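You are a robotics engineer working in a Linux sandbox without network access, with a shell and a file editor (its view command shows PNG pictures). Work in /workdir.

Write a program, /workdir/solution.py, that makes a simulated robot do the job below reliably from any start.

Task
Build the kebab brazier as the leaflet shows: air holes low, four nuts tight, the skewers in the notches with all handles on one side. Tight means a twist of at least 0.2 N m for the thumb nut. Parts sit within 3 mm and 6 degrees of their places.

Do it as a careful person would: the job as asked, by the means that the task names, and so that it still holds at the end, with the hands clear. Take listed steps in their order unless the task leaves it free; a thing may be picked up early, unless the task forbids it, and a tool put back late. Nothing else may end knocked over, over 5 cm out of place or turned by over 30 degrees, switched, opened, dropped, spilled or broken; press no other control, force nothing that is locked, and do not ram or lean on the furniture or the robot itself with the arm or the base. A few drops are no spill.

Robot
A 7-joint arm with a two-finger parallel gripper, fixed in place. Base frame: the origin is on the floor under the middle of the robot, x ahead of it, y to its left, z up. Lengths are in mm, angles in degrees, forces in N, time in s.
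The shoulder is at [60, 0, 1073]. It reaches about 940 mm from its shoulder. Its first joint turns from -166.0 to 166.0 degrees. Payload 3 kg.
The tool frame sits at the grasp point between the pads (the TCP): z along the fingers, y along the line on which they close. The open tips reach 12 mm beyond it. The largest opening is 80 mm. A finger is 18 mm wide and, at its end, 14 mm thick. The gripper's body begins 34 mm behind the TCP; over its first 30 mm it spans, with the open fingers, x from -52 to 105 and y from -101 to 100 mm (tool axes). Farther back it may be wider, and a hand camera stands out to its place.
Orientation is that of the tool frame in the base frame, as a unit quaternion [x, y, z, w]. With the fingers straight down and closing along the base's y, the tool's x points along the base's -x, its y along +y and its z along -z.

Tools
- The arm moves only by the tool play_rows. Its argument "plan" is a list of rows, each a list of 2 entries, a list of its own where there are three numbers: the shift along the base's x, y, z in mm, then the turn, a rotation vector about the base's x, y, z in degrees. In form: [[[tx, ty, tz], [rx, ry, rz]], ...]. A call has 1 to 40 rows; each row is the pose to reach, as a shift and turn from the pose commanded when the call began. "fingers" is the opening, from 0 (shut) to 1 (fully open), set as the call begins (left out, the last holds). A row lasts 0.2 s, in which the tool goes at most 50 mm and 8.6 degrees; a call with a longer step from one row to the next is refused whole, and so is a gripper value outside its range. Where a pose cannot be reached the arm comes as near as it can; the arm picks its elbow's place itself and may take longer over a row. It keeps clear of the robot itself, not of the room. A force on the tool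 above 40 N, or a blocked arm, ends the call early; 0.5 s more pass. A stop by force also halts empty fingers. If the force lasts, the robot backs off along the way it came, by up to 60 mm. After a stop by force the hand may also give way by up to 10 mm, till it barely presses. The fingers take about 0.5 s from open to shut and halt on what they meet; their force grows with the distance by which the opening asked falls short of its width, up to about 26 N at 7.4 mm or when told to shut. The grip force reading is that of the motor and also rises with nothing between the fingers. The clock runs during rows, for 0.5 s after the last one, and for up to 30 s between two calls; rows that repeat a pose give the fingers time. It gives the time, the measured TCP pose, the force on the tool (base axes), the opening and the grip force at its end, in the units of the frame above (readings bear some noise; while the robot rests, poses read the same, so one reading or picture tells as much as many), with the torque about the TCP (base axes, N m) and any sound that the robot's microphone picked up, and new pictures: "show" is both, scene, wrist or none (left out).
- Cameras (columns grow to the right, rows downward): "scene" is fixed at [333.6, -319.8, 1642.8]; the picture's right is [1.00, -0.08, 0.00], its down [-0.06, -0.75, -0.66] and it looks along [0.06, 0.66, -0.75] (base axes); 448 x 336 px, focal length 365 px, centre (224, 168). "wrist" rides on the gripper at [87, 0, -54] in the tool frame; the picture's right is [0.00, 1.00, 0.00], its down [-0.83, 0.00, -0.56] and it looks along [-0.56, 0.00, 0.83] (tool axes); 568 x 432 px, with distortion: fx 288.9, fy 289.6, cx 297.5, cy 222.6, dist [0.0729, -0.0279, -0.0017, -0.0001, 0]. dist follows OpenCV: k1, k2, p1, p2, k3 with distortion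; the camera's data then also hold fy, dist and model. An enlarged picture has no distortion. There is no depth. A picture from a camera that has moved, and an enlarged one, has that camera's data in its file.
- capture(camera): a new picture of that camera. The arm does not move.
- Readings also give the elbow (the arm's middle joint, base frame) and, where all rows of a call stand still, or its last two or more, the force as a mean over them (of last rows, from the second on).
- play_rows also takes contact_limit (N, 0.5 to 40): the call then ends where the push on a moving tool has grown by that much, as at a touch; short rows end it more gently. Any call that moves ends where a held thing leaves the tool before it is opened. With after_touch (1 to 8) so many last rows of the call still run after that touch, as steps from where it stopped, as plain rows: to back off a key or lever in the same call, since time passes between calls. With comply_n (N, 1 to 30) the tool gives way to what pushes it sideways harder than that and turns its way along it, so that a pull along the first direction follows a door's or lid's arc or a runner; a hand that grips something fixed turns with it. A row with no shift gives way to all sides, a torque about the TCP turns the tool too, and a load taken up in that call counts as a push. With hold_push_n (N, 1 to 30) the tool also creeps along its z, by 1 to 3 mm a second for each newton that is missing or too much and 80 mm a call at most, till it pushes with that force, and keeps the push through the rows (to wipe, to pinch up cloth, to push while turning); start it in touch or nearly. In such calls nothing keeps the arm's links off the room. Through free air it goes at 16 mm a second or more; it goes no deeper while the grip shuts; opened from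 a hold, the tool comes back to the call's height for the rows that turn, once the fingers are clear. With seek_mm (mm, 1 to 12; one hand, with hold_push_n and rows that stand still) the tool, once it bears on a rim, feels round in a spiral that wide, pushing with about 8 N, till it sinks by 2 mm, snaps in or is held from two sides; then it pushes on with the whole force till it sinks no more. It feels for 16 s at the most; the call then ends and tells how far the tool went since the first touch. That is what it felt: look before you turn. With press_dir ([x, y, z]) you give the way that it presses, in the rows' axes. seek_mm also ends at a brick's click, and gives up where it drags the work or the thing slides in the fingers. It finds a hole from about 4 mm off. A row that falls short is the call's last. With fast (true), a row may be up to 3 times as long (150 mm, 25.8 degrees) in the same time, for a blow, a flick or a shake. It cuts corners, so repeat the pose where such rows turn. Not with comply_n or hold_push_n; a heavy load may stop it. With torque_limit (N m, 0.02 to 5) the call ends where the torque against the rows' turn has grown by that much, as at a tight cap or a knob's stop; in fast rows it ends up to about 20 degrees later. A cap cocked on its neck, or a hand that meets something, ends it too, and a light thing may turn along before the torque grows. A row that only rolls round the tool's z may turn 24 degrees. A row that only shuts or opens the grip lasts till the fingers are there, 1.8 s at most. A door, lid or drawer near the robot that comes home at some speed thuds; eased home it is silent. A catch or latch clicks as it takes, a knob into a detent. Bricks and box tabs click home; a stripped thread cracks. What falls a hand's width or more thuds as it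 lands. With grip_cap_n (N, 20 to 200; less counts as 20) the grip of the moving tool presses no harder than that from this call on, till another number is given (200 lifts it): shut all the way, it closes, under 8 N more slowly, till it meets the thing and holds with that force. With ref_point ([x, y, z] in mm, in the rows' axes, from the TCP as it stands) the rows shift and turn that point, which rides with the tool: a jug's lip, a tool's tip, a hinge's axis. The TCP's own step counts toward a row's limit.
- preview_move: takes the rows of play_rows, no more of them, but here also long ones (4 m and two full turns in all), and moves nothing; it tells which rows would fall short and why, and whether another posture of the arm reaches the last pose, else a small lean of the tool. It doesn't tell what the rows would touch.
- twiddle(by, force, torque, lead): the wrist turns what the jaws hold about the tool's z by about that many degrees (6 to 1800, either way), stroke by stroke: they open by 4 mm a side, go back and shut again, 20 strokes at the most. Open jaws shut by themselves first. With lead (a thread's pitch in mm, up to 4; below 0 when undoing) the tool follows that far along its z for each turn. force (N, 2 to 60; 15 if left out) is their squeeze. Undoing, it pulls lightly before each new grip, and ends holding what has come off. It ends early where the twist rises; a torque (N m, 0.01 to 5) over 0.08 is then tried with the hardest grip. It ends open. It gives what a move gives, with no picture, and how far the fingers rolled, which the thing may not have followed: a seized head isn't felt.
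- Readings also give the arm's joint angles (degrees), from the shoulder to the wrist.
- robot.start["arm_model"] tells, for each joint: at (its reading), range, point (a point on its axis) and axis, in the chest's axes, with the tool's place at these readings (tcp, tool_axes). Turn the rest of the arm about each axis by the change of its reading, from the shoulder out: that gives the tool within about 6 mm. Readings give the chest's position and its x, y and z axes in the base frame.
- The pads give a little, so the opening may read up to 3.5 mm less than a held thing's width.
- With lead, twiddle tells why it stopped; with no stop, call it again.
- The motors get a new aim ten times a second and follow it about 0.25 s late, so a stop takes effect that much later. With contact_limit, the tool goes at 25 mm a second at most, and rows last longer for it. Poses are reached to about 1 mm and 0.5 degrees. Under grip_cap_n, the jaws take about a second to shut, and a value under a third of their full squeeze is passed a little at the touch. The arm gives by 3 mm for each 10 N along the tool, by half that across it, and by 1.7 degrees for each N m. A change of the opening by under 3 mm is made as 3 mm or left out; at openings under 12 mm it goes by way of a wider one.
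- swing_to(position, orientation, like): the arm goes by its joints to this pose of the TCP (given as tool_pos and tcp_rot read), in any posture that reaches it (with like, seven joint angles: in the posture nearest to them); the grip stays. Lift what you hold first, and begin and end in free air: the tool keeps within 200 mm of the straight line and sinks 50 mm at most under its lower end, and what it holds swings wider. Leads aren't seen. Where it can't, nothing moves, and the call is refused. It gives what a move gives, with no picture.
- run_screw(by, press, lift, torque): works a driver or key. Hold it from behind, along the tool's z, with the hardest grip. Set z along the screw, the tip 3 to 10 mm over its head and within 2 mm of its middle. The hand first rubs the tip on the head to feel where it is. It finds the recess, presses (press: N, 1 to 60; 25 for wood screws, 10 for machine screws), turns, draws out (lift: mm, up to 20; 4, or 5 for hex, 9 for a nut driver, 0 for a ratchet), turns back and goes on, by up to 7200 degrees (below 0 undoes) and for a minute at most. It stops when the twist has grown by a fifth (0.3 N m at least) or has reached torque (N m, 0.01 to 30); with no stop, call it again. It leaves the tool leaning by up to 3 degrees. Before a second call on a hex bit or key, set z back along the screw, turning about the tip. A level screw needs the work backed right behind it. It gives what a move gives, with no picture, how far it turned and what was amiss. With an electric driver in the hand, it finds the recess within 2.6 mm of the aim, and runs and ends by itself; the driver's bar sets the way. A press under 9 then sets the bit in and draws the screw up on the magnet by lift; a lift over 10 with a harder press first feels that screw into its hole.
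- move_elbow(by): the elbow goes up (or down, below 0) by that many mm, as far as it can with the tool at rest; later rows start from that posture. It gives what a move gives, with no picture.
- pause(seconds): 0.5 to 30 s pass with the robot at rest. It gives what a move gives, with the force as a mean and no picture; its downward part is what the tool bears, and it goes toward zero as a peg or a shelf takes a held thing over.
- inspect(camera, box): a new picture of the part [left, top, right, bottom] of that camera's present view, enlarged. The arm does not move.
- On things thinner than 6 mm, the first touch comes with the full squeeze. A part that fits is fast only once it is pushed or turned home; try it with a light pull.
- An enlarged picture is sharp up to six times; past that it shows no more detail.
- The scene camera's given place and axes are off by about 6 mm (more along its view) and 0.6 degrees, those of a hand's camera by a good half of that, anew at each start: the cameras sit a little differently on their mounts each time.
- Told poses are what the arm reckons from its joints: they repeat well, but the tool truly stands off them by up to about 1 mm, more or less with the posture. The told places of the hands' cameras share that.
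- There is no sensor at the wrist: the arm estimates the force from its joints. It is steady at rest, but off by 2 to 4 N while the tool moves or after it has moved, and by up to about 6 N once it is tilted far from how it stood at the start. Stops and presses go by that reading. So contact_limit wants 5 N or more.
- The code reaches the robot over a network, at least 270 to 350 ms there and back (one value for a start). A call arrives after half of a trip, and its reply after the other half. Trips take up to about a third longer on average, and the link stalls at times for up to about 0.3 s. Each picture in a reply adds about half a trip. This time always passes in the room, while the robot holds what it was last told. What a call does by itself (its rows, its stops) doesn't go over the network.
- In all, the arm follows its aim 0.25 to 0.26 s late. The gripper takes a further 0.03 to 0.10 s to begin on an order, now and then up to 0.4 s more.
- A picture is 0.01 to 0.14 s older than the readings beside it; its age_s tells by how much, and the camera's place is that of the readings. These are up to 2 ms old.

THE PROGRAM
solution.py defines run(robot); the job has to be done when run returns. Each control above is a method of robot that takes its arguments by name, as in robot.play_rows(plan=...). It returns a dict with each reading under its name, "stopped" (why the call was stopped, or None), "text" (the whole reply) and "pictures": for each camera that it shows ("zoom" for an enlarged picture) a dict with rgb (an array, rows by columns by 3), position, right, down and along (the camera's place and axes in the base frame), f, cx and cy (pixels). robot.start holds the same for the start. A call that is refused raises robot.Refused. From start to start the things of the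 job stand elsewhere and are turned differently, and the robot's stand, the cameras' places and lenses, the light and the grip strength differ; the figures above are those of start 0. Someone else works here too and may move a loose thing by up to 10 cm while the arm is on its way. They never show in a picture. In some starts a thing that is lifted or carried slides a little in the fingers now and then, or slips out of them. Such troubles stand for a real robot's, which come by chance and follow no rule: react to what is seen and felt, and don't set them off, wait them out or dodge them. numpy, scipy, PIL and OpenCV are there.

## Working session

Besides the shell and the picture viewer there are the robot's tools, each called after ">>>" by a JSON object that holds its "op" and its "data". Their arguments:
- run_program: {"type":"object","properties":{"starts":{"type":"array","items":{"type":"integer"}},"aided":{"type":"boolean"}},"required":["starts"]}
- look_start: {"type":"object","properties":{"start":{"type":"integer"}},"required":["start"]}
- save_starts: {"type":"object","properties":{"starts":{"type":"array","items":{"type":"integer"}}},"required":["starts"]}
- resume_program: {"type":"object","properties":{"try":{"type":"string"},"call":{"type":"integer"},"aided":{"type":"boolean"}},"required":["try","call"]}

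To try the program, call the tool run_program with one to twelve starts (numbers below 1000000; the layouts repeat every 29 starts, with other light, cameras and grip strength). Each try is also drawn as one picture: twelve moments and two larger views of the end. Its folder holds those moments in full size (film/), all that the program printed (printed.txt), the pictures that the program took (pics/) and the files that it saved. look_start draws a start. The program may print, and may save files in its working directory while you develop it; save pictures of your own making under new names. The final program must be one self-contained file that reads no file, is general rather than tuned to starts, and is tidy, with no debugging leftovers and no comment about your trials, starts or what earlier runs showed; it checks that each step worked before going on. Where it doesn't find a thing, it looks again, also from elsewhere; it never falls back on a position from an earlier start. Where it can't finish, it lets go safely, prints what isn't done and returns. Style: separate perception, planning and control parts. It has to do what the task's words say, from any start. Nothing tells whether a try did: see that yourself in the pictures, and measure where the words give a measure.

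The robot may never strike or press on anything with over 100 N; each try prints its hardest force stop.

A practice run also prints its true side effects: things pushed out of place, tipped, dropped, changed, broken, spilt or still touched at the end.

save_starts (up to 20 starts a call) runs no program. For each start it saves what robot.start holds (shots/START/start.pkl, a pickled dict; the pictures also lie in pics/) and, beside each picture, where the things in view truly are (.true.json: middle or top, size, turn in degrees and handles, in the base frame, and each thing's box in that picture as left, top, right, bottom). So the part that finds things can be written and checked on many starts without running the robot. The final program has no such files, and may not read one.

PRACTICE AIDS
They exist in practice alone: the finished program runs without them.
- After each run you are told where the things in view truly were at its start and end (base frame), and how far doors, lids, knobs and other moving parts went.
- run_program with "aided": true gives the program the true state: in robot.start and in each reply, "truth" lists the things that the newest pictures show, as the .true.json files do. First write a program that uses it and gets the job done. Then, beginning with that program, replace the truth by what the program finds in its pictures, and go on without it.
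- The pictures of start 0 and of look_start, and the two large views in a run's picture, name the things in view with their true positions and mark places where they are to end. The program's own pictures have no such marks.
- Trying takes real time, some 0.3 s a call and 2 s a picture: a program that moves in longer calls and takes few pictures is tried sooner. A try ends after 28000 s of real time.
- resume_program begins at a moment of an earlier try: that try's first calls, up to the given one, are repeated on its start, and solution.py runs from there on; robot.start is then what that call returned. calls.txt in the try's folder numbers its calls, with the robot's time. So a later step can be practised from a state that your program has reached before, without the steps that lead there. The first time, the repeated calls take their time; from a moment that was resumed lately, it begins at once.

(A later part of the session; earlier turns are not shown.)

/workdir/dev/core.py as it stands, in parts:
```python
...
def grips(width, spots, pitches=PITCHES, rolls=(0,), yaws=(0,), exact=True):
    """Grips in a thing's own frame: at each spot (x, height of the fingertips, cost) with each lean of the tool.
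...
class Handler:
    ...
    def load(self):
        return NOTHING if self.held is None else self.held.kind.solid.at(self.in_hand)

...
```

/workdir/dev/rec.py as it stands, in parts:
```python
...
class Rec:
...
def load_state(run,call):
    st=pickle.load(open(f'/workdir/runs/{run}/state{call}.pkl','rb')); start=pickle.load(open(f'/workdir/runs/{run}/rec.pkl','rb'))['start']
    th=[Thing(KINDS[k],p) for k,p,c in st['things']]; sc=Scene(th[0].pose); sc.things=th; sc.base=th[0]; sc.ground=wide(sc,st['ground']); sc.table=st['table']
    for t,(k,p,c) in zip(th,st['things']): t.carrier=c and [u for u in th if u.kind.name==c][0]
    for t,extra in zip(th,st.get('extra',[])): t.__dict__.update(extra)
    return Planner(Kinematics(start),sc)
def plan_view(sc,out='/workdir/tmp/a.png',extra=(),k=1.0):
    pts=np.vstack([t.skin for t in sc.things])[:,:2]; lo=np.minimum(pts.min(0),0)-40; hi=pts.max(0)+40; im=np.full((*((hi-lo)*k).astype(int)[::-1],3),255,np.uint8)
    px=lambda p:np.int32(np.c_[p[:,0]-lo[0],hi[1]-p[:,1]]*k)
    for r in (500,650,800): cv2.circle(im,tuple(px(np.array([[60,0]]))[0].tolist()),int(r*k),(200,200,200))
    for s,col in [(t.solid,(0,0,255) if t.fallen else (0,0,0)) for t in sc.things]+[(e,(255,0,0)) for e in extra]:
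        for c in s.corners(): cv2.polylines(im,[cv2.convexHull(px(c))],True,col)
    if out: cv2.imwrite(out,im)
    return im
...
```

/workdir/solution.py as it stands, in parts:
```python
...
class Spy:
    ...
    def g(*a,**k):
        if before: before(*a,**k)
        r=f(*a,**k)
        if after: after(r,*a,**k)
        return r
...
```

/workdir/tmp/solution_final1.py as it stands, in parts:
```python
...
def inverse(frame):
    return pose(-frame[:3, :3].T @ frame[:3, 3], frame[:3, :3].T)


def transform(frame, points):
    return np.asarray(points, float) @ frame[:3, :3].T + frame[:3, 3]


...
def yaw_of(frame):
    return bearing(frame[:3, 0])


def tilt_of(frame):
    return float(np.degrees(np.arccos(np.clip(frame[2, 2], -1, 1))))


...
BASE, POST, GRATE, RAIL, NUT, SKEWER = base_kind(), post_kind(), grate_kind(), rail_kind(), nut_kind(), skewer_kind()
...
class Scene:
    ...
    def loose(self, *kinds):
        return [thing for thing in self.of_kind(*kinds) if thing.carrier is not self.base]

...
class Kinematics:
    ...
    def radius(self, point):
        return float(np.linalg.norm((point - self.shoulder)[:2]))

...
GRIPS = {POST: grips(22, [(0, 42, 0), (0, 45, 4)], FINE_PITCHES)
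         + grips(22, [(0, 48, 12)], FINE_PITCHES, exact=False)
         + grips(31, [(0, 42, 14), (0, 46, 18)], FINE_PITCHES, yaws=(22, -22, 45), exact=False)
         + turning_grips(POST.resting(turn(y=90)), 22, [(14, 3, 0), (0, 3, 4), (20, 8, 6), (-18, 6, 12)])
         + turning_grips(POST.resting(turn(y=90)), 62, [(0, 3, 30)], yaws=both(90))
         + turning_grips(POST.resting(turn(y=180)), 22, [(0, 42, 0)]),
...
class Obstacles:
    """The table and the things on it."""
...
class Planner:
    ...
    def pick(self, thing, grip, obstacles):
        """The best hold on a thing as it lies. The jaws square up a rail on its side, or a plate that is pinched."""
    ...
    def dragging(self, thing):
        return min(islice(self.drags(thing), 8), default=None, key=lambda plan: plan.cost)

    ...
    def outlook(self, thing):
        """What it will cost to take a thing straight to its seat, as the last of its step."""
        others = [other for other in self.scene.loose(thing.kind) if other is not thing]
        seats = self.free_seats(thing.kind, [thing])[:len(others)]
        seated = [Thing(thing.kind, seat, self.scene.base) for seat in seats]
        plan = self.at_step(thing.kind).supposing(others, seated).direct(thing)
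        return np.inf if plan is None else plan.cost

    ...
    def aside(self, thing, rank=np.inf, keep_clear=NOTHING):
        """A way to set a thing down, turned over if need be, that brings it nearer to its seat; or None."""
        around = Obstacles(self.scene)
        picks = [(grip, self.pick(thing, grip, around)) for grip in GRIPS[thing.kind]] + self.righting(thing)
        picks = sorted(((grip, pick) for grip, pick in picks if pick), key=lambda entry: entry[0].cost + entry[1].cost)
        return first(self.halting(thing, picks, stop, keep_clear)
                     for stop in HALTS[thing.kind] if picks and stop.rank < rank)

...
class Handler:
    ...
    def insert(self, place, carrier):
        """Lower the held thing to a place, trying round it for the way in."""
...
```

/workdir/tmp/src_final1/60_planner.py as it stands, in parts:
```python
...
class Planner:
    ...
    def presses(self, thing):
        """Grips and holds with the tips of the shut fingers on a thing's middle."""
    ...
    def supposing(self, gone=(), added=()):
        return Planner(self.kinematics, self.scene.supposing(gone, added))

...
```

>>> {"op": "run_program", "data": {"starts": [20,21,22,23,24,25,26,27,28], "aided": true}}

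```text
start 20: the program ran to its end; ended at 57 s after 39 calls; force stops 0; side effects: none; picture: runs/056_start20/film.png
truly, at the start (base frame, mm): corner post middle [271.0, 325.0, 771.0], turned 154.0 degrees; corner post middle [413.0, 212.0, 771.0], turned -109.0 degrees; corner post middle [308.0, 391.0, 771.0], turned 18.0 degrees; corner post middle [397.0, 652.0, 771.0], turned 43.0 degrees; long plate middle [269.0, 749.0, 775.0], turned -32.0 degrees; short plate middle [193.0, 748.0, 775.0], turned -32.0 degrees; notched rail middle [95.0, 509.0, 749.0], turned -41.0 degrees; long plate middle [292.0, 785.0, 775.0], turned -32.0 degrees; short plate middle [301.0, 680.0, 775.0], turned -32.0 degrees; notched rail middle [91.0, 588.0, 749.0], turned -47.0 degrees; coal grate middle [162.0, 643.0, 766.0], turned -42.0 degrees; short skewer middle [625.0, 351.0, 764.0], turned -50.0 degrees; short skewer middle [716.0, 358.0, 765.0], turned 129.0 degrees; short skewer middle [537.0, 118.0, 746.0], turned -130.0 degrees; short skewer middle [773.0, 97.0, 746.0], turned -51.0 degrees; short skewer middle [737.0, 216.0, 764.0], turned -50.0 degrees
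truly, at the end (base frame, mm): corner post middle [271.0, 325.0, 771.0], turned 154.0 degrees; corner post middle [413.0, 212.0, 771.0], turned -109.0 degrees; corner post middle [308.0, 391.0, 771.0], turned 18.0 degrees; corner post middle [397.0, 652.0, 771.0], turned 43.0 degrees; long plate middle [269.0, 749.0, 775.0], turned -32.0 degrees; short plate middle [193.0, 748.0, 775.0], turned -32.0 degrees; notched rail middle [95.0, 509.0, 749.0], turned -41.0 degrees; long plate middle [292.0, 785.0, 775.0], turned -32.0 degrees; short plate middle [301.0, 680.0, 775.0], turned -32.0 degrees; notched rail middle [91.0, 588.0, 749.0], turned -47.0 degrees; coal grate middle [162.0, 643.0, 766.0], turned -42.0 degrees; short skewer middle [625.0, 351.0, 764.0], turned -50.0 degrees; short skewer middle [716.0, 358.0, 765.0], turned 129.0 degrees; short skewer middle [537.0, 118.0, 746.0], turned -130.0 degrees; short skewer middle [773.0, 97.0, 746.0], turned -51.0 degrees; short skewer middle [737.0, 216.0, 764.0], turned -50.0 degrees

start 21: the program ran to its end; ended at 57 s after 39 calls; force stops 0; side effects: none; picture: runs/056_start21/film.png
truly, at the start (base frame, mm): corner post middle [283.0, 289.0, 771.0], turned 85.0 degrees; corner post middle [353.0, 257.0, 771.0], turned 9.0 degrees; corner post middle [445.0, 278.0, 771.0], turned 133.0 degrees; corner post middle [456.0, 182.0, 771.0], turned 109.0 degrees; long plate middle [336.0, 694.0, 775.0], turned -29.0 degrees; short plate middle [259.0, 688.0, 775.0], turned -29.0 degrees; notched rail middle [121.0, 458.0, 749.0], turned -46.0 degrees; long plate middle [356.0, 730.0, 775.0], turned -29.0 degrees; short plate middle [372.0, 626.0, 775.0], turned -29.0 degrees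; notched rail middle [159.0, 500.0, 749.0], turned -48.0 degrees; coal grate middle [249.0, 561.0, 766.0], turned -45.0 degrees; short skewer middle [680.0, 231.0, 764.0], turned -49.0 degrees; short skewer middle [669.0, 301.0, 746.0], turned -47.0 degrees; short skewer middle [580.0, 40.0, 746.0], turned -138.0 degrees; short skewer middle [793.0, -6.0, 746.0], turned -54.0 degrees; short skewer middle [803.0, 216.0, 765.0], turned -67.0 degrees
truly, at the end (base frame, mm): corner post middle [283.0, 289.0, 771.0], turned 85.0 degrees; corner post middle [353.0, 257.0, 771.0], turned 9.0 degrees; corner post middle [445.0, 278.0, 771.0], turned 133.0 degrees; corner post middle [456.0, 182.0, 771.0], turned 109.0 degrees; long plate middle [336.0, 694.0, 775.0], turned -29.0 degrees; short plate middle [259.0, 688.0, 775.0], turned -29.0 degrees; notched rail middle [121.0, 458.0, 749.0], turned -46.0 degrees; long plate middle [356.0, 730.0, 775.0], turned -29.0 degrees; short plate middle [372.0, 626.0, 775.0], turned -29.0 degrees; notched rail middle [159.0, 500.0, 749.0], turned -48.0 degrees; coal grate middle [249.0, 561.0, 766.0], turned -45.0 degrees; short skewer middle [680.0, 231.0, 764.0], turned -49.0 degrees; short skewer middle [669.0, 301.0, 746.0], turned -47.0 degrees; short skewer middle [580.0, 40.0, 746.0], turned -138.0 degrees; short skewer middle [793.0, -6.0, 746.0], turned -54.0 degrees; short skewer middle [803.0, 216.0, 765.0], turned -67.0 degrees

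start 22: the program ran to its end; ended at 61 s after 39 calls; force stops 0; side effects: none; picture: runs/056_start22/film.png
truly, at the start (base frame, mm): corner post middle [368.0, 243.0, 771.0], turned -116.0 degrees; corner post middle [451.0, 257.0, 771.0], turned -151.0 degrees; corner post middle [629.0, 456.0, 771.0], turned 146.0 degrees; corner post middle [402.0, 309.0, 771.0], turned 140.0 degrees; long plate middle [404.0, 599.0, 775.0], turned -28.0 degrees; short plate middle [328.0, 592.0, 775.0], turned -28.0 degrees; notched rail middle [156.0, 437.0, 749.0], turned -41.0 degrees; long plate middle [424.0, 636.0, 775.0], turned -28.0 degrees; short plate middle [441.0, 532.0, 775.0], turned -28.0 degrees; notched rail middle [237.0, 442.0, 749.0], turned -48.0 degrees; coal grate middle [289.0, 502.0, 766.0], turned -46.0 degrees; short skewer middle [696.0, 225.0, 746.0], turned -45.0 degrees; short skewer middle [740.0, 148.0, 764.0], turned -54.0 degrees; short skewer middle [865.0, 26.0, 746.0], turned 134.0 degrees; short skewer middle [820.0, 129.0, 764.0], turned 144.0 degrees; short skewer middle [838.0, 79.0, 764.0], turned -45.0 degrees
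truly, at the end (base frame, mm): corner post middle [368.0, 243.0, 771.0], turned -116.0 degrees; corner post middle [451.0, 257.0, 771.0], turned -151.0 degrees; corner post middle [629.0, 456.0, 771.0], turned 146.0 degrees; corner post middle [402.0, 309.0, 771.0], turned 140.0 degrees; long plate middle [404.0, 599.0, 775.0], turned -28.0 degrees; short plate middle [328.0, 592.0, 775.0], turned -28.0 degrees; notched rail middle [156.0, 437.0, 749.0], turned -41.0 degrees; long plate middle [424.0, 636.0, 775.0], turned -28.0 degrees; short plate middle [441.0, 532.0, 775.0], turned -28.0 degrees; notched rail middle [237.0, 442.0, 749.0], turned -48.0 degrees; coal grate middle [289.0, 502.0, 766.0], turned -46.0 degrees; short skewer middle [696.0, 225.0, 746.0], turned -45.0 degrees; short skewer middle [740.0, 148.0, 764.0], turned -54.0 degrees; short skewer middle [865.0, 26.0, 746.0], turned 134.0 degrees; short skewer middle [820.0, 129.0, 764.0], turned 144.0 degrees; short skewer middle [838.0, 79.0, 764.0], turned -45.0 degrees

start 23: the program ran to its end; ended at 61 s after 39 calls; force stops 0; side effects: none; picture: runs/056_start23/film.png
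truly, at the start (base frame, mm): corner post middle [471.0, 201.0, 771.0], turned -179.0 degrees; corner post middle [400.0, 282.0, 771.0], turned -105.0 degrees; corner post middle [616.0, 522.0, 771.0], turned -152.0 degrees; corner post middle [541.0, 219.0, 771.0], turned -151.0 degrees; long plate middle [430.0, 686.0, 775.0], turned -39.0 degrees; short plate middle [354.0, 694.0, 775.0], turned -39.0 degrees; notched rail middle [173.0, 474.0, 749.0], turned -49.0 degrees; long plate middle [457.0, 719.0, 775.0], turned -39.0 degrees; short plate middle [453.0, 613.0, 775.0], turned -39.0 degrees; notched rail middle [184.0, 561.0, 749.0], turned -45.0 degrees; coal grate middle [273.0, 588.0, 766.0], turned -41.0 degrees; short skewer middle [417.0, 351.0, 746.0], turned -144.0 degrees; short skewer middle [661.0, 73.0, 746.0], turned 48.0 degrees; short skewer middle [815.0, 231.0, 764.0], turned 125.0 degrees; short skewer middle [878.0, 91.0, 746.0], turned 122.0 degrees; short skewer middle [813.0, 173.0, 764.0], turned -55.0 degrees
truly, at the end (base frame, mm): corner post middle [471.0, 201.0, 771.0], turned -179.0 degrees; corner post middle [400.0, 282.0, 771.0], turned -105.0 degrees; corner post middle [616.0, 522.0, 771.0], turned -152.0 degrees; corner post middle [541.0, 219.0, 771.0], turned -151.0 degrees; long plate middle [430.0, 686.0, 775.0], turned -39.0 degrees; short plate middle [354.0, 694.0, 775.0], turned -39.0 degrees; notched rail middle [173.0, 474.0, 749.0], turned -49.0 degrees; long plate middle [457.0, 719.0, 775.0], turned -39.0 degrees; short plate middle [453.0, 613.0, 775.0], turned -39.0 degrees; notched rail middle [184.0, 561.0, 749.0], turned -45.0 degrees; coal grate middle [273.0, 588.0, 766.0], turned -41.0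 degrees; short skewer middle [417.0, 351.0, 746.0], turned -144.0 degrees; short skewer middle [661.0, 73.0, 746.0], turned 48.0 degrees; short skewer middle [815.0, 231.0, 764.0], turned 125.0 degrees; short skewer middle [878.0, 91.0, 746.0], turned 122.0 degrees; short skewer middle [813.0, 173.0, 764.0], turned -55.0 degrees

start 24: the program ran to its end; ended at 60 s after 39 calls; force stops 0; side effects: none; picture: runs/056_start24/film.png
truly, at the start (base frame, mm): corner post middle [418.0, 235.0, 771.0], turned 92.0 degrees; corner post middle [457.0, 291.0, 771.0], turned 145.0 degrees; corner post middle [417.0, 513.0, 771.0], turned 2.0 degrees; corner post middle [336.0, 397.0, 771.0], turned 77.0 degrees; long plate middle [322.0, 634.0, 775.0], turned -44.0 degrees; short plate middle [247.0, 649.0, 775.0], turned -44.0 degrees; notched rail middle [193.0, 364.0, 749.0], turned -46.0 degrees; long plate middle [351.0, 664.0, 775.0], turned -44.0 degrees; short plate middle [338.0, 560.0, 775.0], turned -44.0 degrees; notched rail middle [141.0, 497.0, 749.0], turned 141.0 degrees; coal grate middle [240.0, 545.0, 766.0], turned -45.0 degrees; short skewer middle [664.0, 180.0, 764.0], turned -41.0 degrees; short skewer middle [698.0, 151.0, 764.0], turned -41.0 degrees; short skewer middle [731.0, 122.0, 764.0], turned -41.0 degrees; short skewer middle [764.0, 93.0, 764.0], turned -41.0 degrees; short skewer middle [784.0, 12.0, 757.0], turned -28.0 degrees
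truly, at the end (base frame, mm): corner post middle [418.0, 235.0, 771.0], turned 92.0 degrees; corner post middle [457.0, 291.0, 771.0], turned 145.0 degrees; corner post middle [417.0, 513.0, 771.0], turned 2.0 degrees; corner post middle [336.0, 397.0, 771.0], turned 77.0 degrees; long plate middle [322.0, 634.0, 775.0], turned -44.0 degrees; short plate middle [247.0, 649.0, 775.0], turned -44.0 degrees; notched rail middle [193.0, 364.0, 749.0], turned -46.0 degrees; long plate middle [351.0, 664.0, 775.0], turned -44.0 degrees; short plate middle [338.0, 560.0, 775.0], turned -44.0 degrees; notched rail middle [141.0, 497.0, 749.0], turned 141.0 degrees; coal grate middle [240.0, 545.0, 766.0], turned -45.0 degrees; short skewer middle [664.0, 180.0, 764.0], turned -41.0 degrees; short skewer middle [698.0, 151.0, 764.0], turned -41.0 degrees; short skewer middle [731.0, 122.0, 764.0], turned -41.0 degrees; short skewer middle [764.0, 93.0, 764.0], turned -41.0 degrees; short skewer middle [784.0, 12.0, 757.0], turned -28.0 degrees

start 25: the program ran to its end; ended at 60 s after 39 calls; force stops 0; side effects: none; picture: runs/056_start25/film.png
truly, at the start (base frame, mm): corner post middle [311.0, 410.0, 771.0], turned -169.0 degrees; corner post middle [484.0, 349.0, 771.0], turned 110.0 degrees; corner post middle [405.0, 301.0, 771.0], turned 62.0 degrees; corner post middle [442.0, 240.0, 771.0], turned -153.0 degrees; long plate middle [343.0, 784.0, 775.0], turned -40.0 degrees; short plate middle [267.0, 793.0, 775.0], turned -40.0 degrees; notched rail middle [105.0, 525.0, 749.0], turned -46.0 degrees; long plate middle [371.0, 816.0, 775.0], turned -40.0 degrees; short plate middle [365.0, 711.0, 775.0], turned -40.0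 degrees; notched rail middle [134.0, 579.0, 749.0], turned 141.0 degrees; coal grate middle [224.0, 664.0, 766.0], turned -65.0 degrees; short skewer middle [736.0, 256.0, 764.0], turned 144.0 degrees; short skewer middle [578.0, 564.0, 746.0], turned 36.0 degrees; short skewer middle [825.0, 181.0, 746.0], turned -29.0 degrees; short skewer middle [632.0, 381.0, 746.0], turned -44.0 degrees; short skewer middle [751.0, 203.0, 764.0], turned -45.0 degrees
truly, at the end (base frame, mm): corner post middle [311.0, 410.0, 771.0], turned -169.0 degrees; corner post middle [484.0, 349.0, 771.0], turned 110.0 degrees; corner post middle [405.0, 301.0, 771.0], turned 62.0 degrees; corner post middle [442.0, 240.0, 771.0], turned -153.0 degrees; long plate middle [343.0, 784.0, 775.0], turned -40.0 degrees; short plate middle [267.0, 793.0, 775.0], turned -40.0 degrees; notched rail middle [105.0, 525.0, 749.0], turned -46.0 degrees; long plate middle [371.0, 816.0, 775.0], turned -40.0 degrees; short plate middle [365.0, 711.0, 775.0], turned -40.0 degrees; notched rail middle [134.0, 579.0, 749.0], turned 141.0 degrees; coal grate middle [224.0, 664.0, 766.0], turned -65.0 degrees; short skewer middle [736.0, 256.0, 764.0], turned 144.0 degrees; short skewer middle [578.0, 564.0, 746.0], turned 36.0 degrees; short skewer middle [825.0, 181.0, 746.0], turned -29.0 degrees; short skewer middle [632.0, 381.0, 746.0], turned -44.0 degrees; short skewer middle [751.0, 203.0, 764.0], turned -45.0 degrees

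start 26: the program ran to its end; ended at 61 s after 39 calls; force stops 0; side effects: none; picture: runs/056_start26/film.png
truly, at the start (base frame, mm): corner post middle [561.0, 253.0, 771.0], turned 115.0 degrees; corner post middle [659.0, 160.0, 771.0], turned -37.0 degrees; corner post middle [425.0, 465.0, 771.0], turned -81.0 degrees; corner post middle [553.0, 118.0, 771.0], turned -47.0 degrees; long plate middle [408.0, 663.0, 775.0], turned -56.0 degrees; short plate middle [338.0, 693.0, 775.0], turned -56.0 degrees; notched rail middle [216.0, 438.0, 749.0], turned -43.0 degrees; long plate middle [443.0, 687.0, 775.0], turned -56.0 degrees; short plate middle [409.0, 587.0, 775.0], turned -56.0 degrees; notched rail middle [246.0, 504.0, 749.0], turned -44.0 degrees; coal grate middle [311.0, 544.0, 766.0], turned -45.0 degrees; short skewer middle [765.0, 282.0, 764.0], turned -51.0 degrees; short skewer middle [793.0, 248.0, 764.0], turned -51.0 degrees; short skewer middle [821.0, 214.0, 764.0], turned -51.0 degrees; short skewer middle [921.0, 101.0, 750.0], turned 17.0 degrees; short skewer middle [716.0, 16.0, 746.0], turned -137.0 degrees
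truly, at the end (base frame, mm): corner post middle [561.0, 253.0, 771.0], turned 115.0 degrees; corner post middle [659.0, 160.0, 771.0], turned -37.0 degrees; corner post middle [425.0, 465.0, 771.0], turned -81.0 degrees; corner post middle [553.0, 118.0, 771.0], turned -47.0 degrees; long plate middle [408.0, 663.0, 775.0], turned -56.0 degrees; short plate middle [338.0, 693.0, 775.0], turned -56.0 degrees; notched rail middle [216.0, 438.0, 749.0], turned -43.0 degrees; long plate middle [443.0, 687.0, 775.0], turned -56.0 degrees; short plate middle [409.0, 587.0, 775.0], turned -56.0 degrees; notched rail middle [246.0, 504.0, 749.0], turned -44.0 degrees; coal grate middle [311.0, 544.0, 766.0], turned -45.0 degrees; short skewer middle [765.0, 282.0, 764.0], turned -51.0 degrees; short skewer middle [793.0, 248.0, 764.0], turned -51.0 degrees; short skewer middle [821.0, 214.0, 764.0], turned -51.0 degrees; short skewer middle [921.0, 101.0, 750.0], turned 17.0 degrees; short skewer middle [716.0, 16.0, 746.0], turned -137.0 degrees

start 27: the program ran to its end; ended at 61 s after 39 calls; force stops 0; side effects: none; picture: runs/056_start27/film.png
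truly, at the start (base frame, mm): corner post middle [441.0, 460.0, 771.0], turned 52.0 degrees; corner post middle [638.0, 556.0, 771.0], turned 120.0 degrees; corner post middle [551.0, 280.0, 771.0], turned 131.0 degrees; corner post middle [410.0, 517.0, 771.0], turned 136.0 degrees; long plate middle [448.0, 717.0, 775.0], turned -48.0 degrees; short plate middle [374.0, 736.0, 775.0], turned -48.0 degrees; notched rail middle [236.0, 497.0, 749.0], turned -51.0 degrees; long plate middle [479.0, 745.0, 775.0], turned -48.0 degrees; short plate middle [460.0, 641.0, 775.0], turned -48.0 degrees; notched rail middle [252.0, 556.0, 749.0], turned -45.0 degrees; coal grate middle [321.0, 642.0, 766.0], turned -35.0 degrees; short skewer middle [746.0, 298.0, 764.0], turned -43.0 degrees; short skewer middle [622.0, 251.0, 746.0], turned 132.0 degrees; short skewer middle [877.0, 91.0, 746.0], turned -40.0 degrees; short skewer middle [843.0, 208.0, 764.0], turned -43.0 degrees; short skewer middle [876.0, 178.0, 764.0], turned -43.0 degrees
truly, at the end (base frame, mm): corner post middle [441.0, 460.0, 771.0], turned 52.0 degrees; corner post middle [638.0, 556.0, 771.0], turned 120.0 degrees; corner post middle [551.0, 280.0, 771.0], turned 131.0 degrees; corner post middle [410.0, 517.0, 771.0], turned 136.0 degrees; long plate middle [448.0, 717.0, 775.0], turned -48.0 degrees; notched rail middle [236.0, 497.0, 749.0], turned -51.0 degrees; long plate middle [479.0, 745.0, 775.0], turned -48.0 degrees; short plate middle [460.0, 641.0, 775.0], turned -48.0 degrees; notched rail middle [252.0, 556.0, 749.0], turned -45.0 degrees; coal grate middle [321.0, 642.0, 766.0], turned -35.0 degrees; short skewer middle [746.0, 298.0, 764.0], turned -43.0 degrees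; short skewer middle [622.0, 251.0, 746.0], turned 132.0 degrees; short skewer middle [877.0, 91.0, 746.0], turned -40.0 degrees; short skewer middle [843.0, 208.0, 764.0], turned -43.0 degrees; short skewer middle [876.0, 178.0, 764.0], turned -43.0 degrees; thumb nut middle [518.0, 219.0, 753.0], turned -151.0 degrees

start 28: the program ran to its end; ended at 60 s after 39 calls; force stops 0; side effects: none; picture: runs/056_start28/film.png
truly, at the start (base frame, mm): corner post middle [453.0, 320.0, 771.0], turned -23.0 degrees; corner post middle [418.0, 376.0, 771.0], turned 50.0 degrees; corner post middle [541.0, 607.0, 771.0], turned -143.0 degrees; corner post middle [353.0, 412.0, 771.0], turned -7.0 degrees; long plate middle [274.0, 785.0, 775.0], turned -33.0 degrees; short plate middle [197.0, 784.0, 775.0], turned -33.0 degrees; notched rail middle [103.0, 559.0, 749.0], turned -41.0 degrees; long plate middle [296.0, 821.0, 775.0], turned -33.0 degrees; short plate middle [305.0, 715.0, 775.0], turned -33.0 degrees; notched rail middle [164.0, 575.0, 749.0], turned -44.0 degrees; coal grate middle [237.0, 608.0, 766.0], turned -42.0 degrees; short skewer middle [648.0, 333.0, 764.0], turned -45.0 degrees; short skewer middle [679.0, 302.0, 764.0], turned -45.0 degrees; short skewer middle [710.0, 271.0, 764.0], turned -45.0 degrees; short skewer middle [595.0, 356.0, 746.0], turned 132.0 degrees; short skewer middle [823.0, 219.0, 758.0], turned 125.0 degrees
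truly, at the end (base frame, mm): corner post middle [453.0, 320.0, 771.0], turned -23.0 degrees; corner post middle [418.0, 376.0, 771.0], turned 50.0 degrees; corner post middle [541.0, 607.0, 771.0], turned -143.0 degrees; corner post middle [353.0, 412.0, 771.0], turned -7.0 degrees; long plate middle [274.0, 785.0, 775.0], turned -33.0 degrees; short plate middle [197.0, 784.0, 775.0], turned -33.0 degrees; notched rail middle [103.0, 559.0, 749.0], turned -41.0 degrees; long plate middle [296.0, 821.0, 775.0], turned -33.0 degrees; short plate middle [305.0, 715.0, 775.0], turned -33.0 degrees; notched rail middle [164.0, 575.0, 749.0], turned -44.0 degrees; coal grate middle [237.0, 608.0, 766.0], turned -42.0 degrees; short skewer middle [648.0, 333.0, 764.0], turned -45.0 degrees; short skewer middle [679.0, 302.0, 764.0], turned -45.0 degrees; short skewer middle [710.0, 271.0, 764.0], turned -45.0 degrees; short skewer middle [595.0, 356.0, 746.0], turned 132.0 degrees; short skewer middle [823.0, 219.0, 758.0], turned 125.0 degrees
```

```bash
cd /workdir && cp tmp/solution_final1.py solution.py && cat > tmp/w1.py <<'E'
import sys,time; sys.path.insert(0,'/workdir/dev')
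from rec import *
pl=load_state('056_start25',0); sc=pl.scene; Bi=inverse(sc.base.pose)
for t in sc.things: print(t.kind.name,transform(Bi,t.centre).round(),round(yaw_of(Bi@t.pose)),round(tilt_of(t.pose)),round(pl.kinematics.radius(t.centre)))
plan_view(sc)
t=max(sc.loose(SKEWER),key=lambda t:transform(Bi,t.centre)[1])
around=Obstacles(sc)
picks=[(g,pl.pick(t,g,around)) for g in GRIPS[SKEWER]]
print([(g.width,round(g.tool[0,3]),round(p.cost)) for g,p in picks if p])
print('outlook',pl.outlook(t)); t0=time.time(); print('aside',pl.aside(t),time.time()-t0)
t0=time.time(); d=pl.dragging(t); print('drag',d and (d.cost,transform(Bi,d.outcome.centre)),time.time()-t0)
E
python3 tmp/w1.py
```

```text
base [ 0.  0. 50.] 0 0 647
grate [-311.  -60.   26.] 160 0 684
rail [-315. -183.    9.] -174 0 584
rail [-297. -242.    9.] 179 0 527
rack [-311.  108.   10.] 5 0 833
long plate [-311.  108.   35.] 5 0 833
long plate [-314.  150.   35.] 5 0 872
short plate [-371.   61.   35.] 5 0 819
short plate [-244.   72.   35.] 5 0 773
skewer rest [296.  -0.  11.] -180 0 694
post [ -70. -178.   31.] 56 0 481
post [ 143. -206.   31.] 72 0 451
post [ 95. -99.  31.] 65 0 550
post [  73. -188.   31.] 106 0 459
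nut [ -21. -145.   13.] 54 0 505
nut [   7. -197.   13.] 45 0 451
nut [  34. -125.   13.] 54 0 521
nut [ 270. -132.   13.] 54 0 562
leaflet [ 67. 248. 131.] 1 0 894
skewer [455.  23.   6.] 107 2 786
skewer [388. -13.  24.] 90 0 721
skewer [339.  13.  24.] -81 0 722
skewer [177.  28.   6.] 91 2 687
skewer [ 10. 119.   6.] 171 2 766
[]
outlook inf
aside None 0.1526796817779541
drag None 7.111202001571655
```

View /workdir/tmp/a.png

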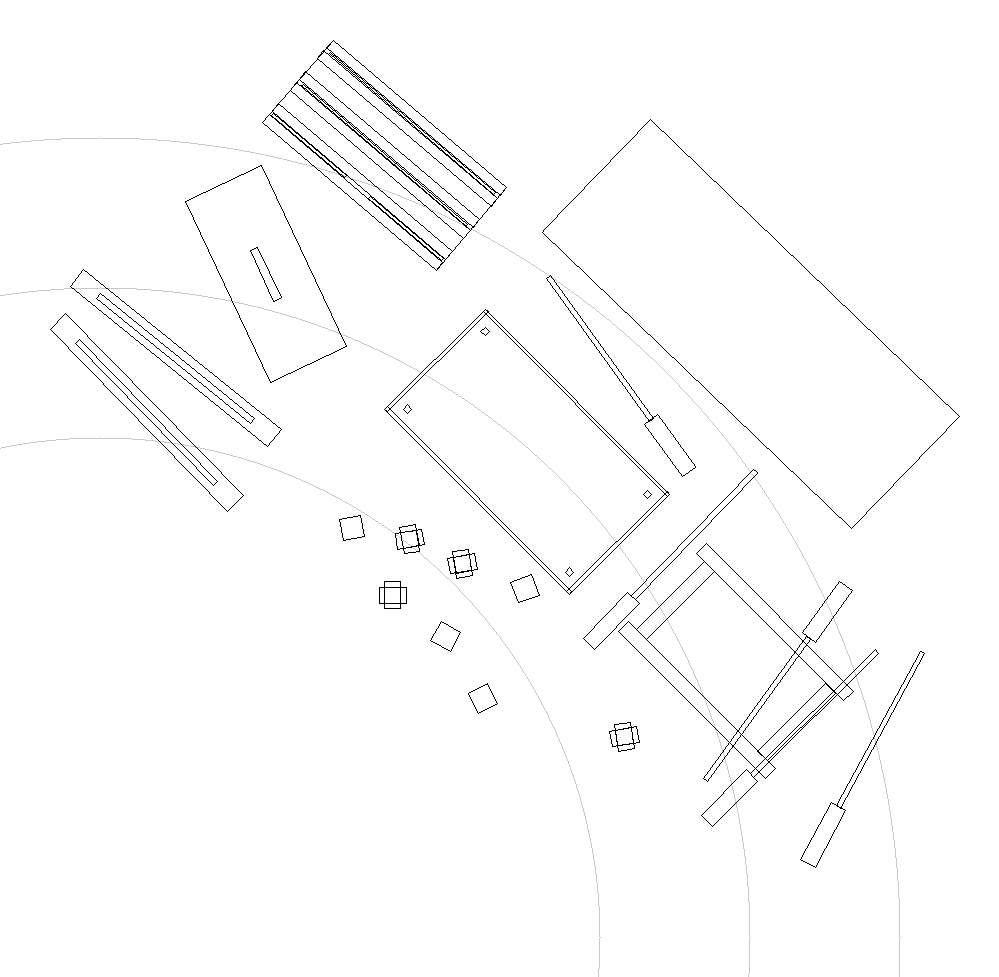

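```bash
cd /workdir && sed -n 274,292p src/60_planner.py && cat > tmp/w2.py <<'E'
import sys,time; sys.path.insert(0,'/workdir/dev')
from rec import *
pl=load_state('056_start25',0); sc=pl.scene; Bi=inverse(sc.base.pose)
t=max(sc.loose(SKEWER),key=lambda t:transform(Bi,t.centre)[1])
around=Obstacles(sc)
for w,xs in ((16,(-110,-100,-90,-80,-70,-63)),(5,(-45,-35,-15,5,25,45))):
  for x in xs:
    out=[]
    for yaw in (0,180):
      for r in (-15,-10,-7,-4,0,4,7,10,15):
        for p in (0,13,-13,21,-21,32,-32,45):
          for tips in ((-6,-3) if w>10 else (-5,-3.2)):
            g=grips(w,[(x,tips,0)],[p],[r],[yaw])[0]; h=pl.pick(t,g,around)
            if h: out.append((round(h.cost),yaw,r,p,tips))
    print(w,x,sorted(out)[:6],flush=True)
print([(round(yaw_of(Bi@p.tool)),round(g.cost+p.cost)) for g,p in pl.presses(t)])
o=min(sc.loose(SKEWER),key=lambda u:np.linalg.norm(transform(Bi,u.centre)[:2]-(177,28)))
p2=pl.supposing([o]); t0=time.time(); d=p2.dragging(t); print('drag',d and (d.cost,transform(Bi,d.outcome.centre)),time.time()-t0)
E
python3 tmp/w2.py
```

```text
        """The ways to slide a thing with the fingertips onto open table where the hand can take it, the short first."""
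        chart, rest, picks = TableMap(self.scene, thing), Obstacles(self.scene, thing), self.presses(thing)
        lying = laid_down(self.scene, thing.kind, thing.pose)
        footprint, gliding = spread_out(transform(lying, thing.kind.skin), 30), thing.solid.at(shift(z=5))
        leeway = min(rest.gap(gliding, with_table=False) - 1, 2)
        for length, way in product((25, 45, 70, 100, 140, 190, 250), range(0, 360, 15)) if picks else ():
            pulls = [pose(step * heading(way)) for step in spaced(0, length, 12)]
            if (chart.room(transform(pulls[-1], footprint)).min() < 10
                    or any(rest.gap(gliding.at(pull), with_table=False) < leeway for pull in pulls)):
                continue
            outcome = Thing(thing.kind, pulls[-1] @ lying)
            outcome.fallen = True
            onward = self.supposing([thing], [outcome]).prospect(outcome)
            for grip, pick in picks if onward < np.inf else ():
                holds = (self.try_hold(thing.kind, pull @ thing.pose, grip, rest, [0]) for pull in pulls[::-2])
                place = next(holds)
                if place and all(holds):
                    yield Plan(DRAG, thing, grip, pick, place, outcome, grip.cost + pick.cost + onward + length / 10)
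                    break
16 -110 []
16 -100 []
16 -90 []
16 -80 []
16 -70 []
16 -63 []
5 -45 [(23, 0, -10, 13, -3.2), (23, 180, 10, -13, -3.2)]
5 -35 []
5 -15 []
5 5 []
5 25 []
5 45 []
[(-115, 9), (-95, 9), (-75, 9), (-55, 12), (-75, 12), (-115, 12), (-55, 12), (65, 13), (-95, 14), (125, 17), (85, 19), (105, 21), (65, 21), (45, 22), (85, 22), (105, 22), (145, 23), (125, 30)]
drag (np.float64(58.32979988026287), array([ 77.22, 101.28,   6.02])) 9.88355827331543
```

```bash
cd /workdir && for d in runs/050*; do echo $d; grep -E "BEFORE|AFTER|ROLLFLAT|lower|rub|roll " $d/out.txt | tail -32; done | cut -c1-150; grep -A4 -B3 ROLLFLAT runs/05[1-4]*/out.txt | cut -c1-190
```

```text
runs/050_start145
 305   lower 8 gap -0.1 F [-2.7  0.9  5.7] o 0.0 
 336   lower 6 gap 18.7 F [-0.5  1.7 -0.5] o 5.9 stopped in row 4: the force on
 349   lower 8 gap 0.3 F [-0.1  1.2  2.5] o 0.0 stopped in row 4: the force on
 354   lower 8 gap 0.1 F [-0.1  1.6  1.5] o 0.0 stopped in row 4: the force on
 373 roll 24.999999999999993
 388   lower 6 gap 1.2 F [-0.9  1.   3.5] o 14.8 stopped in row 7: the force on
 393 BEFORE ERR [-1.1  0.  -3.2] yaw -2.1 tilt 0/43
 399   lower 6 gap 0.7 F [-1.5  1.7  1.5] o 0.0 stopped in row 4: the force on
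 401   rub [-3.5  3.5  0. ] [-0.9 -2.4  5.2] z 103.8 None
 402 AFTER ERR [-0.1 -1.  -0.2] yaw -1.1 tilt 0/0
 419 roll 19.999999999999982
 434   lower 6 gap 1.2 F [ 1.2  3.5 -0.1] o 14.8 stopped in row 7: the force on
 439 BEFORE ERR [-0.3 -1.2 -0.2] yaw 0.0 tilt 0/0
 444   lower 6 gap 0.6 F [-0.1  2.8  1.9] o 0.0 stopped in row 4: the force on
 446   rub [-3.5  3.5  0. ] [ 1.9 -1.3  4.5] z 104.0 None
 448 AFTER ERR [-0.3 -3.2 -0.2] yaw 0.0 tilt 0/0
 490 roll 27.999999999999982
 504   lower 6 gap 6.1 F [ 0.7  3.2 -1.2] o 14.8 stopped in row 6: the force on
 506   lower 11 gap 2.0 F [1.6 1.4 4.4] o 14.8 stopped in row 3: the force on
 511 BEFORE ERR [ 0.2 -1.  -3.2] yaw 2.1 tilt 0/49
 517   lower 6 gap 2.6 F [-0.7  1.9  2.5] o 0.0 stopped in row 4: the force on
 518   rub [-3.5  3.5  0. ] [ 1.5 -0.6  5.2] z 104.0 None
 520 AFTER ERR [ 0.2 -2.  -0.2] yaw 89.1 tilt 0/90
 570 roll 15.999999999999991
 577   lower 8 gap 59.3 F [3.6 1.5 1.9] o 15.0 stopped in row 15: the force o
 627 roll 24.999999999999986
 653   lower 6 gap 5.3 F [-0.8  0.1 -0.7] o 15.1 stopped in row 6: the force on
 654   lower 11 gap -0.8 F [-3.4  3.3  5. ] o 15.1 
 660 BEFORE ERR [-0.5 -0.7 -0.2] yaw -1.0 tilt 0/0
 667   lower 6 gap 10.0 F [0.3 1.5 4.3] o 0.0 stopped in row 3: the force on
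 669   rub [-3.5  3.5  0. ] [2.1 0.5 4.9] z 113.2 None
 672 AFTER ERR [-0.5 -0.7 -0.2] yaw -1.0 tilt 0/0
runs/050_start148
 339   lower 8 gap -0.1 F [-1.8 -0.4  3.7] o 0.0 
 344   lower 8 gap -0.1 F [-0.1  0.8  1.7] o 0.0 stopped in row 4: the force on
 363 roll 25.0
 376   lower 6 gap 1.9 F [-1.5 -2.1  1.6] o 14.8 stopped in row 7: the force on
 381 BEFORE ERR [-0.5  0.4 -1.5] yaw -1.4 tilt 0/44
 387   lower 6 gap 2.7 F [ 0.  -0.1 -0.1] o 0.0 stopped in row 4: the force on
 389   rub [-3.5  3.6  0. ] [ 2.1 -1.2  3.4] z 104.6 None
 390 AFTER ERR [-0.5 -0.6  0.5] yaw -0.4 tilt 0/0
 435 roll 19.99999999999999
 448   lower 6 gap 2.0 F [-2.1  0.4  3. ] o 14.8 stopped in row 7: the force on
 453 BEFORE ERR [-0.4 -1.5 -2.5] yaw 1.5 tilt 0/38
 459   lower 6 gap 0.5 F [ 0.6  1.4 -0.7] o 0.0 stopped in row 4: the force on
 461   rub [-3.5  3.6  0. ] [ 3.9 -1.5  5.9] z 104.4 None
 463 AFTER ERR [-0.4 -3.5  0.5] yaw 0.5 tilt 0/0
 506 roll 27.999999999999993
 519   lower 6 gap 4.1 F [-1.5  0.8 -0.7] o 14.8 stopped in row 6: the force on
 524 BEFORE ERR [-0.2 -2.  -3.5] yaw 0.6 tilt 0/48
 530   lower 6 gap 0.6 F [-0.4 -0.2  4.9] o 0.0 
 532   rub [-3.5  3.6  0. ] [ 0.6 -1.9  5.6] z 104.6 None
 533 AFTER ERR [-0.2 -3.   0.5] yaw 39.6 tilt 0/90
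 581 roll 15.999999999999995
 593   lower 6 gap 1.1 F [-1.8 -0.7  0.9] o 14.8 stopped in row 7: the force on
 598 BEFORE ERR [ 0.2 -2.4 -0.5] yaw 179.5 tilt 0/120
 604   lower 6 gap 1.9 F [ 0.1  0.  -1.6] o 0.0 stopped in row 4: the force on
 606   rub [-3.5  3.6  0. ] [ 1.1 -3.5  5.2] z 104.7 None
 607 AFTER ERR [ 0.2 -3.4  0.5] yaw 83.5 tilt 0/90
 652 roll 24.99999999999999
 664   lower 6 gap 1.1 F [ 0.9 -0.9  1.3] o 14.8 stopped in row 7: the force on
 670 BEFORE ERR [ 0.5 -0.7 -1.5] yaw 178.5 tilt 0/132
 675   lower 6 gap 0.7 F [-1.5 -0.6  0.7] o 0.0 stopped in row 4: the force on
 677   rub [-3.5  3.6  0. ] [ 3.1 -5.8  5.8] z 104.4 None
 678 AFTER ERR [ 0.5 -2.7  0.5] yaw 89.5 tilt 0/90
runs/050_start152
 328   lower 8 gap 0.3 F [-1.6 -1.3  3.4] o 0.0 stopped in row 4: the force on
 333   lower 8 gap 0.4 F [-1.4 -1.   2.4] o 0.0 stopped in row 4: the force on
 353 roll 24.999999999999986
 368   lower 6 gap 2.6 F [-1.7 -2.   4. ] o 14.7 stopped in row 7: the force on
 373 BEFORE ERR [-0.3 -1.  -2. ] yaw 2.0 tilt 0/45
 379   lower 6 gap 2.9 F [ 0.3 -1.2  1.3] o 0.0 stopped in row 4: the force on
 381   rub [-3.5  3.5  0. ] [ 3.8 -1.1  4.8] z 104.3 None
 383 AFTER ERR [-0.3 -2.  -0. ] yaw 97.0 tilt 0/90
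 431 roll 19.999999999999982
 444   lower 6 gap 1.1 F [-0.3 -4.4  0.9] o 14.7 stopped in row 7: the force on
 450 BEFORE ERR [-0.6 -0.7 -2. ] yaw 1.0 tilt 0/36
 456   lower 6 gap 0.9 F [ 0.3 -1.7 -0.3] o 0.0 stopped in row 4: the force on
 458   rub [-3.5  3.5  0. ] [ 3.  -3.6  6.8] z 104.2 None
 459 AFTER ERR [-0.6 -2.7 -0. ] yaw 0.0 tilt 0/0
 474 roll 19.999999999999982
 491   lower 6 gap 0.9 F [-0.8 -1.9  2.9] o 14.7 stopped in row 7: the force on
 496 BEFORE ERR [-0.5 -0.8 -0. ] yaw -0.1 tilt 0/0
 502   lower 6 gap 0.8 F [0.5 0.  0.6] o 0.0 stopped in row 4: the force on
 504   rub [-3.5  3.5  0. ] [ 1.9 -3.5  5.4] z 104.4 None
 505 AFTER ERR [-0.5 -2.8 -0. ] yaw -0.1 tilt 0/0
 556 roll 19.999999999999982
 567   lower 6 gap 1.5 F [ 1.  -0.3 -0.3] o 4.2 stopped in row 7: the force on
 572 BEFORE ERR [ 2.   0.7 -0. ] yaw 1.0 tilt 0/0
 578   lower 6 gap 1.0 F [ 0.1 -1.3  0.9] o 0.0 stopped in row 4: the force on
 580   rub [-3.5  3.5  0. ] [ 1.3 -4.   6. ] z 104.2 None
 581 AFTER ERR [ 1.  -1.3 -0. ] yaw 0.0 tilt 0/0
 598 roll 19.999999999999982
 619   lower 6 gap 0.8 F [ 0.5 -1.9 -0.2] o 4.2 stopped in row 7: the force on
 624 BEFORE ERR [ 0.7 -0.1 -0. ] yaw 1.0 tilt 0/0
 630   lower 6 gap 1.0 F [-0.2 -1.7  0.8] o 0.0 stopped in row 4: the force on
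 632   rub [-3.5  3.5  0. ] [ 3.1 -3.9  5.1] z 104.3 None
 633 AFTER ERR [ 0.7 -1.1 -0. ] yaw 0.0 tilt 0/0
runs/050_start155
 330   lower 8 gap 0.1 F [-1.2  0.7  5.8] o 0.0 
 336   lower 8 gap 0.2 F [0.2 0.4 6.8] o 0.0 
 354 roll 25.000000000000004
 367   lower 6 gap 4.2 F [-0.6  2.1  2.3] o 14.8 stopped in row 6: the force on
 372 BEFORE ERR [ 1.  -1.3 -0.2] yaw -0.9 tilt 0/0
 377   lower 6 gap 0.5 F [-0.1  0.8  5.7] o 0.0 
 379   rub [-3.5  3.5  0. ] [ 1.8 -1.7  6.9] z 104.0 None
 381 AFTER ERR [ 1.  -2.3 -0.2] yaw -0.9 tilt 0/0
 423 roll 19.999999999999993
 437   lower 6 gap 2.0 F [ 1.8 -0.9  2.6] o 14.8 stopped in row 7: the force on
 442 BEFORE ERR [ 0.6 -1.3 -1.2] yaw 0.0 tilt 0/32
 448   lower 6 gap 0.8 F [ 0.9 -0.5  0.4] o 0.0 stopped in row 4: the force on
 449   rub [-3.5  3.5  0. ] [ 2.4 -2.6  7.2] z 103.9 None
 451 AFTER ERR [ 0.6 -3.3 -0.2] yaw 0.0 tilt 0/0
 493 roll 27.999999999999996
 507   lower 6 gap 0.8 F [1.6 0.9 3.1] o 14.4 stopped in row 7: the force on
 512 BEFORE ERR [ 1.7 -1.2 -2.2] yaw 1.0 tilt 0/46
 517   lower 6 gap 3.8 F [-0.6 -0.1  2.4] o 0.0 stopped in row 3: the force on
 519   rub [-3.5  3.5  0. ] [-0.6 -0.3  2.7] z 104.0 None
 521 AFTER ERR [ 1.7 -2.2 -0.2] yaw 91.0 tilt 0/90
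 569 roll 16.0
 582   lower 6 gap -0.5 F [-0.2  1.3  0.9] o 14.4 stopped in row 7: the force on
 587 BEFORE ERR [-0.2 -1.6 -0.2] yaw -1.1 tilt 0/0
 593   lower 6 gap 0.7 F [ 0.8 -0.4  3.5] o 0.0 stopped in row 4: the force on
 595   rub [-3.5  3.5  0. ] [ 0.9 -2.1  6.9] z 104.0 None
 596 AFTER ERR [-0.2 -2.6 -0.2] yaw -1.1 tilt 0/0
 614 roll 19.999999999999993
 626   lower 6 gap 0.6 F [0.8 0.7 1.8] o 14.4 stopped in row 7: the force on
 631 BEFORE ERR [-0.4 -0.5 -0.2] yaw -1.1 tilt 0/0
 637   lower 6 gap 0.8 F [1.1 0.6 1.4] o 0.0 stopped in row 4: the force on
 639   rub [-3.5  3.5  0. ] [ 4.2 -2.2  6.3] z 104.0 None
 640 AFTER ERR [-0.4 -2.5 -0.2] yaw -1.1 tilt 0/0
runs/051_start174/out.txt-1895   grasped 4.2
runs/051_start174/out.txt-1906   base #673 108/181 [ 1.5 -0.6 -0.2]
runs/051_start174/out.txt-1912   lower 6 gap 3.8 F [ 0.  -1.8 -1. ] o 4.2 stopped in row 6: the force on
runs/051_start174/out.txt:1915   ROLLFLAT ERR [ 26.4 -26.4  -0. ] yaw 0.1 tilt 0/0
runs/051_start174/out.txt-1920   lower 6 gap 0.7 F [-2.5 -1.2 -0.1] o 0.0 stopped in row 4: the force on
runs/051_start174/out.txt-1924   inspect ERR [ 26.4 -26.4  -0. ] yaw 0.1 tilt 0/0
runs/051_start174/out.txt-1924   see #684 skewer 141/145 [-1.8 -0.   0.  -0.1] ERR [ 1.1  1.4 -0. ] yaw -0.0 tilt 0/0
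runs/051_start174/out.txt-1947   base #697 608/913 [ 0.1 -1.1 -0.1]
--
runs/054_start217/out.txt-1715   grasped 5.8
runs/054_start217/out.txt-1726   base #612 135/175 [-0.  -0.1 -0.1]
runs/054_start217/out.txt-1731   lower 6 gap 1.5 F [-1.3 -1.3 -0.1] o 5.8 stopped in row 7: the force on
runs/054_start217/out.txt:1735   ROLLFLAT ERR [ -0.9 -37.7  -0.1] yaw -0.0 tilt 0/0
runs/054_start217/out.txt-1739   lower 6 gap 2.3 F [-1.2 -0.1 -0.2] o 0.0 stopped in row 4: the force on
runs/054_start217/out.txt-1743   inspect ERR [ -0.9 -37.7  -0.1] yaw -0.0 tilt 0/0
runs/054_start217/out.txt-1743   see #623 skewer 144/153 [2.  0.3 0.  0.4] ERR [ 1.1  0.6 -0.1] yaw -82.6 tilt 0/90
runs/054_start217/out.txt-1766   base #636 637/953 [-0.2 -0.6 -0. ]
```

```bash
cd /workdir && cat > tmp/w3.py <<'E'
import sys,time,glob; sys.path.insert(0,'/workdir/dev')
from rec import *
for s in range(20,29):
    R=Rec(f'056_start{s}'); T={}
    for x in R.d['shots']:
        for t in x['truth'] or []:
            if 'skewer' in t['name']: T[tuple(np.round(t['centre']))]=t
    print(s,[(int(t['centre'][2]),t['yaw'],t.get('tilt')) for t in T.values()])
print(t)
for s in range(20):
    st=pickle.load(open(f'/workdir/tmp/scene{s}.pkl','rb'))[4]
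    print(s,[(int(t['centre'][2]),t['yaw'],t.get('tilt')) for t in st['truth'] if 'skewer' in t['name']])
E
python3 tmp/w3.py
```

```text
20 [(764, -50.0, 0), (765, 129.0, 8), (746, -130.0, 15), (746, -51.0, 2), (764, -50.0, 0)]
21 [(764, -49.0, 0), (746, -47.0, 2), (746, -138.0, 15), (746, -54.0, 15), (765, -67.0, 0)]
22 [(746, -45.0, 2), (764, -54.0, 0), (746, 134.0, 15), (764, 144.0, 0), (764, -45.0, 0)]
23 [(746, -144.0, 15), (746, 48.0, 15), (764, 125.0, 0), (746, 122.0, 15), (764, -55.0, 0)]
24 [(764, -41.0, 0), (764, -41.0, 0), (764, -41.0, 0), (764, -41.0, 0), (757, -28.0, 45)]
25 [(764, 144.0, 0), (746, 36.0, 2), (746, -29.0, 15), (746, -44.0, 2), (764, -45.0, 0)]
26 [(764, -51.0, 0), (764, -51.0, 0), (764, -51.0, 0), (750, 17.0, 1), (746, -137.0, 15)]
27 [(764, -43.0, 0), (746, 132.0, 2), (746, -40.0, 2), (764, -43.0, 0), (764, -43.0, 0)]
28 [(764, -45.0, 0), (764, -45.0, 0), (764, -45.0, 0), (746, 132.0, 15), (758, 125.0, 5)]
{'name': 'short skewer', 'centre': [823.0, 219.0, 758.0], 'size': [16.0, 241.0, 16.0], 'yaw': 125.0, 'tilt': 5, 'foot_top_z': [740.0, 776.0]}
0 [(764, -46.0, 7), (746, -28.0, 2), (764, -47.0, 0), (764, -47.0, 0), (764, -47.0, 0)]
1 [(766, -37.0, 9), (764, -36.0, 0), (764, -36.0, 0), (746, -56.0, 2), (764, -36.0, 0)]
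2 [(746, 126.0, 2), (746, -20.0, 2), (764, -50.0, 0), (764, -50.0, 0), (764, -50.0, 0)]
3 [(746, 124.0, 2), (746, -34.0, 2), (764, -53.0, 0), (764, -45.0, 0), (764, -45.0, 0)]
4 [(764, -30.0, 0), (764, -30.0, 0), (746, -47.0, 2), (760, -47.0, 6), (764, -30.0, 0)]
5 [(764, -34.0, 0), (746, -149.0, 15), (764, 130.0, 0), (764, -34.0, 0), (746, 116.0, 15)]
6 [(764, -42.0, 0), (746, -40.0, 2), (764, -42.0, 0), (764, -42.0, 0), (746, 144.0, 2)]
7 [(764, -52.0, 0), (746, -41.0, 2), (764, -52.0, 0), (766, 127.0, 9), (764, 122.0, 0)]
8 [(764, -44.0, 0), (764, -44.0, 0), (746, -44.0, 2), (764, -46.0, 0), (764, -44.0, 0)]
9 [(764, -44.0, 0), (764, -44.0, 0), (764, -44.0, 0), (764, -44.0, 0), (746, 139.0, 15)]
10 [(766, 144.0, 9), (764, -41.0, 0), (746, 131.0, 2), (746, -49.0, 15), (764, -41.0, 0)]
11 [(764, -55.0, 0), (764, 128.0, 0), (746, -58.0, 15), (764, -55.0, 0), (764, -55.0, 0)]
12 [(764, -58.0, 0), (764, -58.0, 0), (764, -58.0, 0), (746, 62.0, 2), (746, 41.0, 15)]
13 [(764, -47.0, 0), (746, -50.0, 2), (764, -47.0, 0), (764, -47.0, 0), (746, 134.0, 2)]
14 [(765, -94.0, 8), (764, -92.0, 0), (764, -92.0, 0), (764, -92.0, 0), (746, -109.0, 15)]
15 [(764, -42.0, 0), (764, -42.0, 0), (764, -42.0, 0), (764, -42.0, 0), (746, -67.0, 15)]
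16 [(764, -47.0, 0), (764, -47.0, 0), (764, -47.0, 0), (768, -52.0, 10), (746, -70.0, 15)]
17 [(764, -52.0, 0), (764, -52.0, 0), (746, -148.0, 15), (764, -52.0, 0), (764, -52.0, 0)]
18 [(764, -56.0, 0), (764, -56.0, 0), (764, -56.0, 0), (764, -56.0, 0), (746, -86.0, 15)]
19 [(764, -45.0, 0), (764, -45.0, 0), (764, 135.0, 0), (764, -45.0, 0), (746, -50.0, 2)]
```

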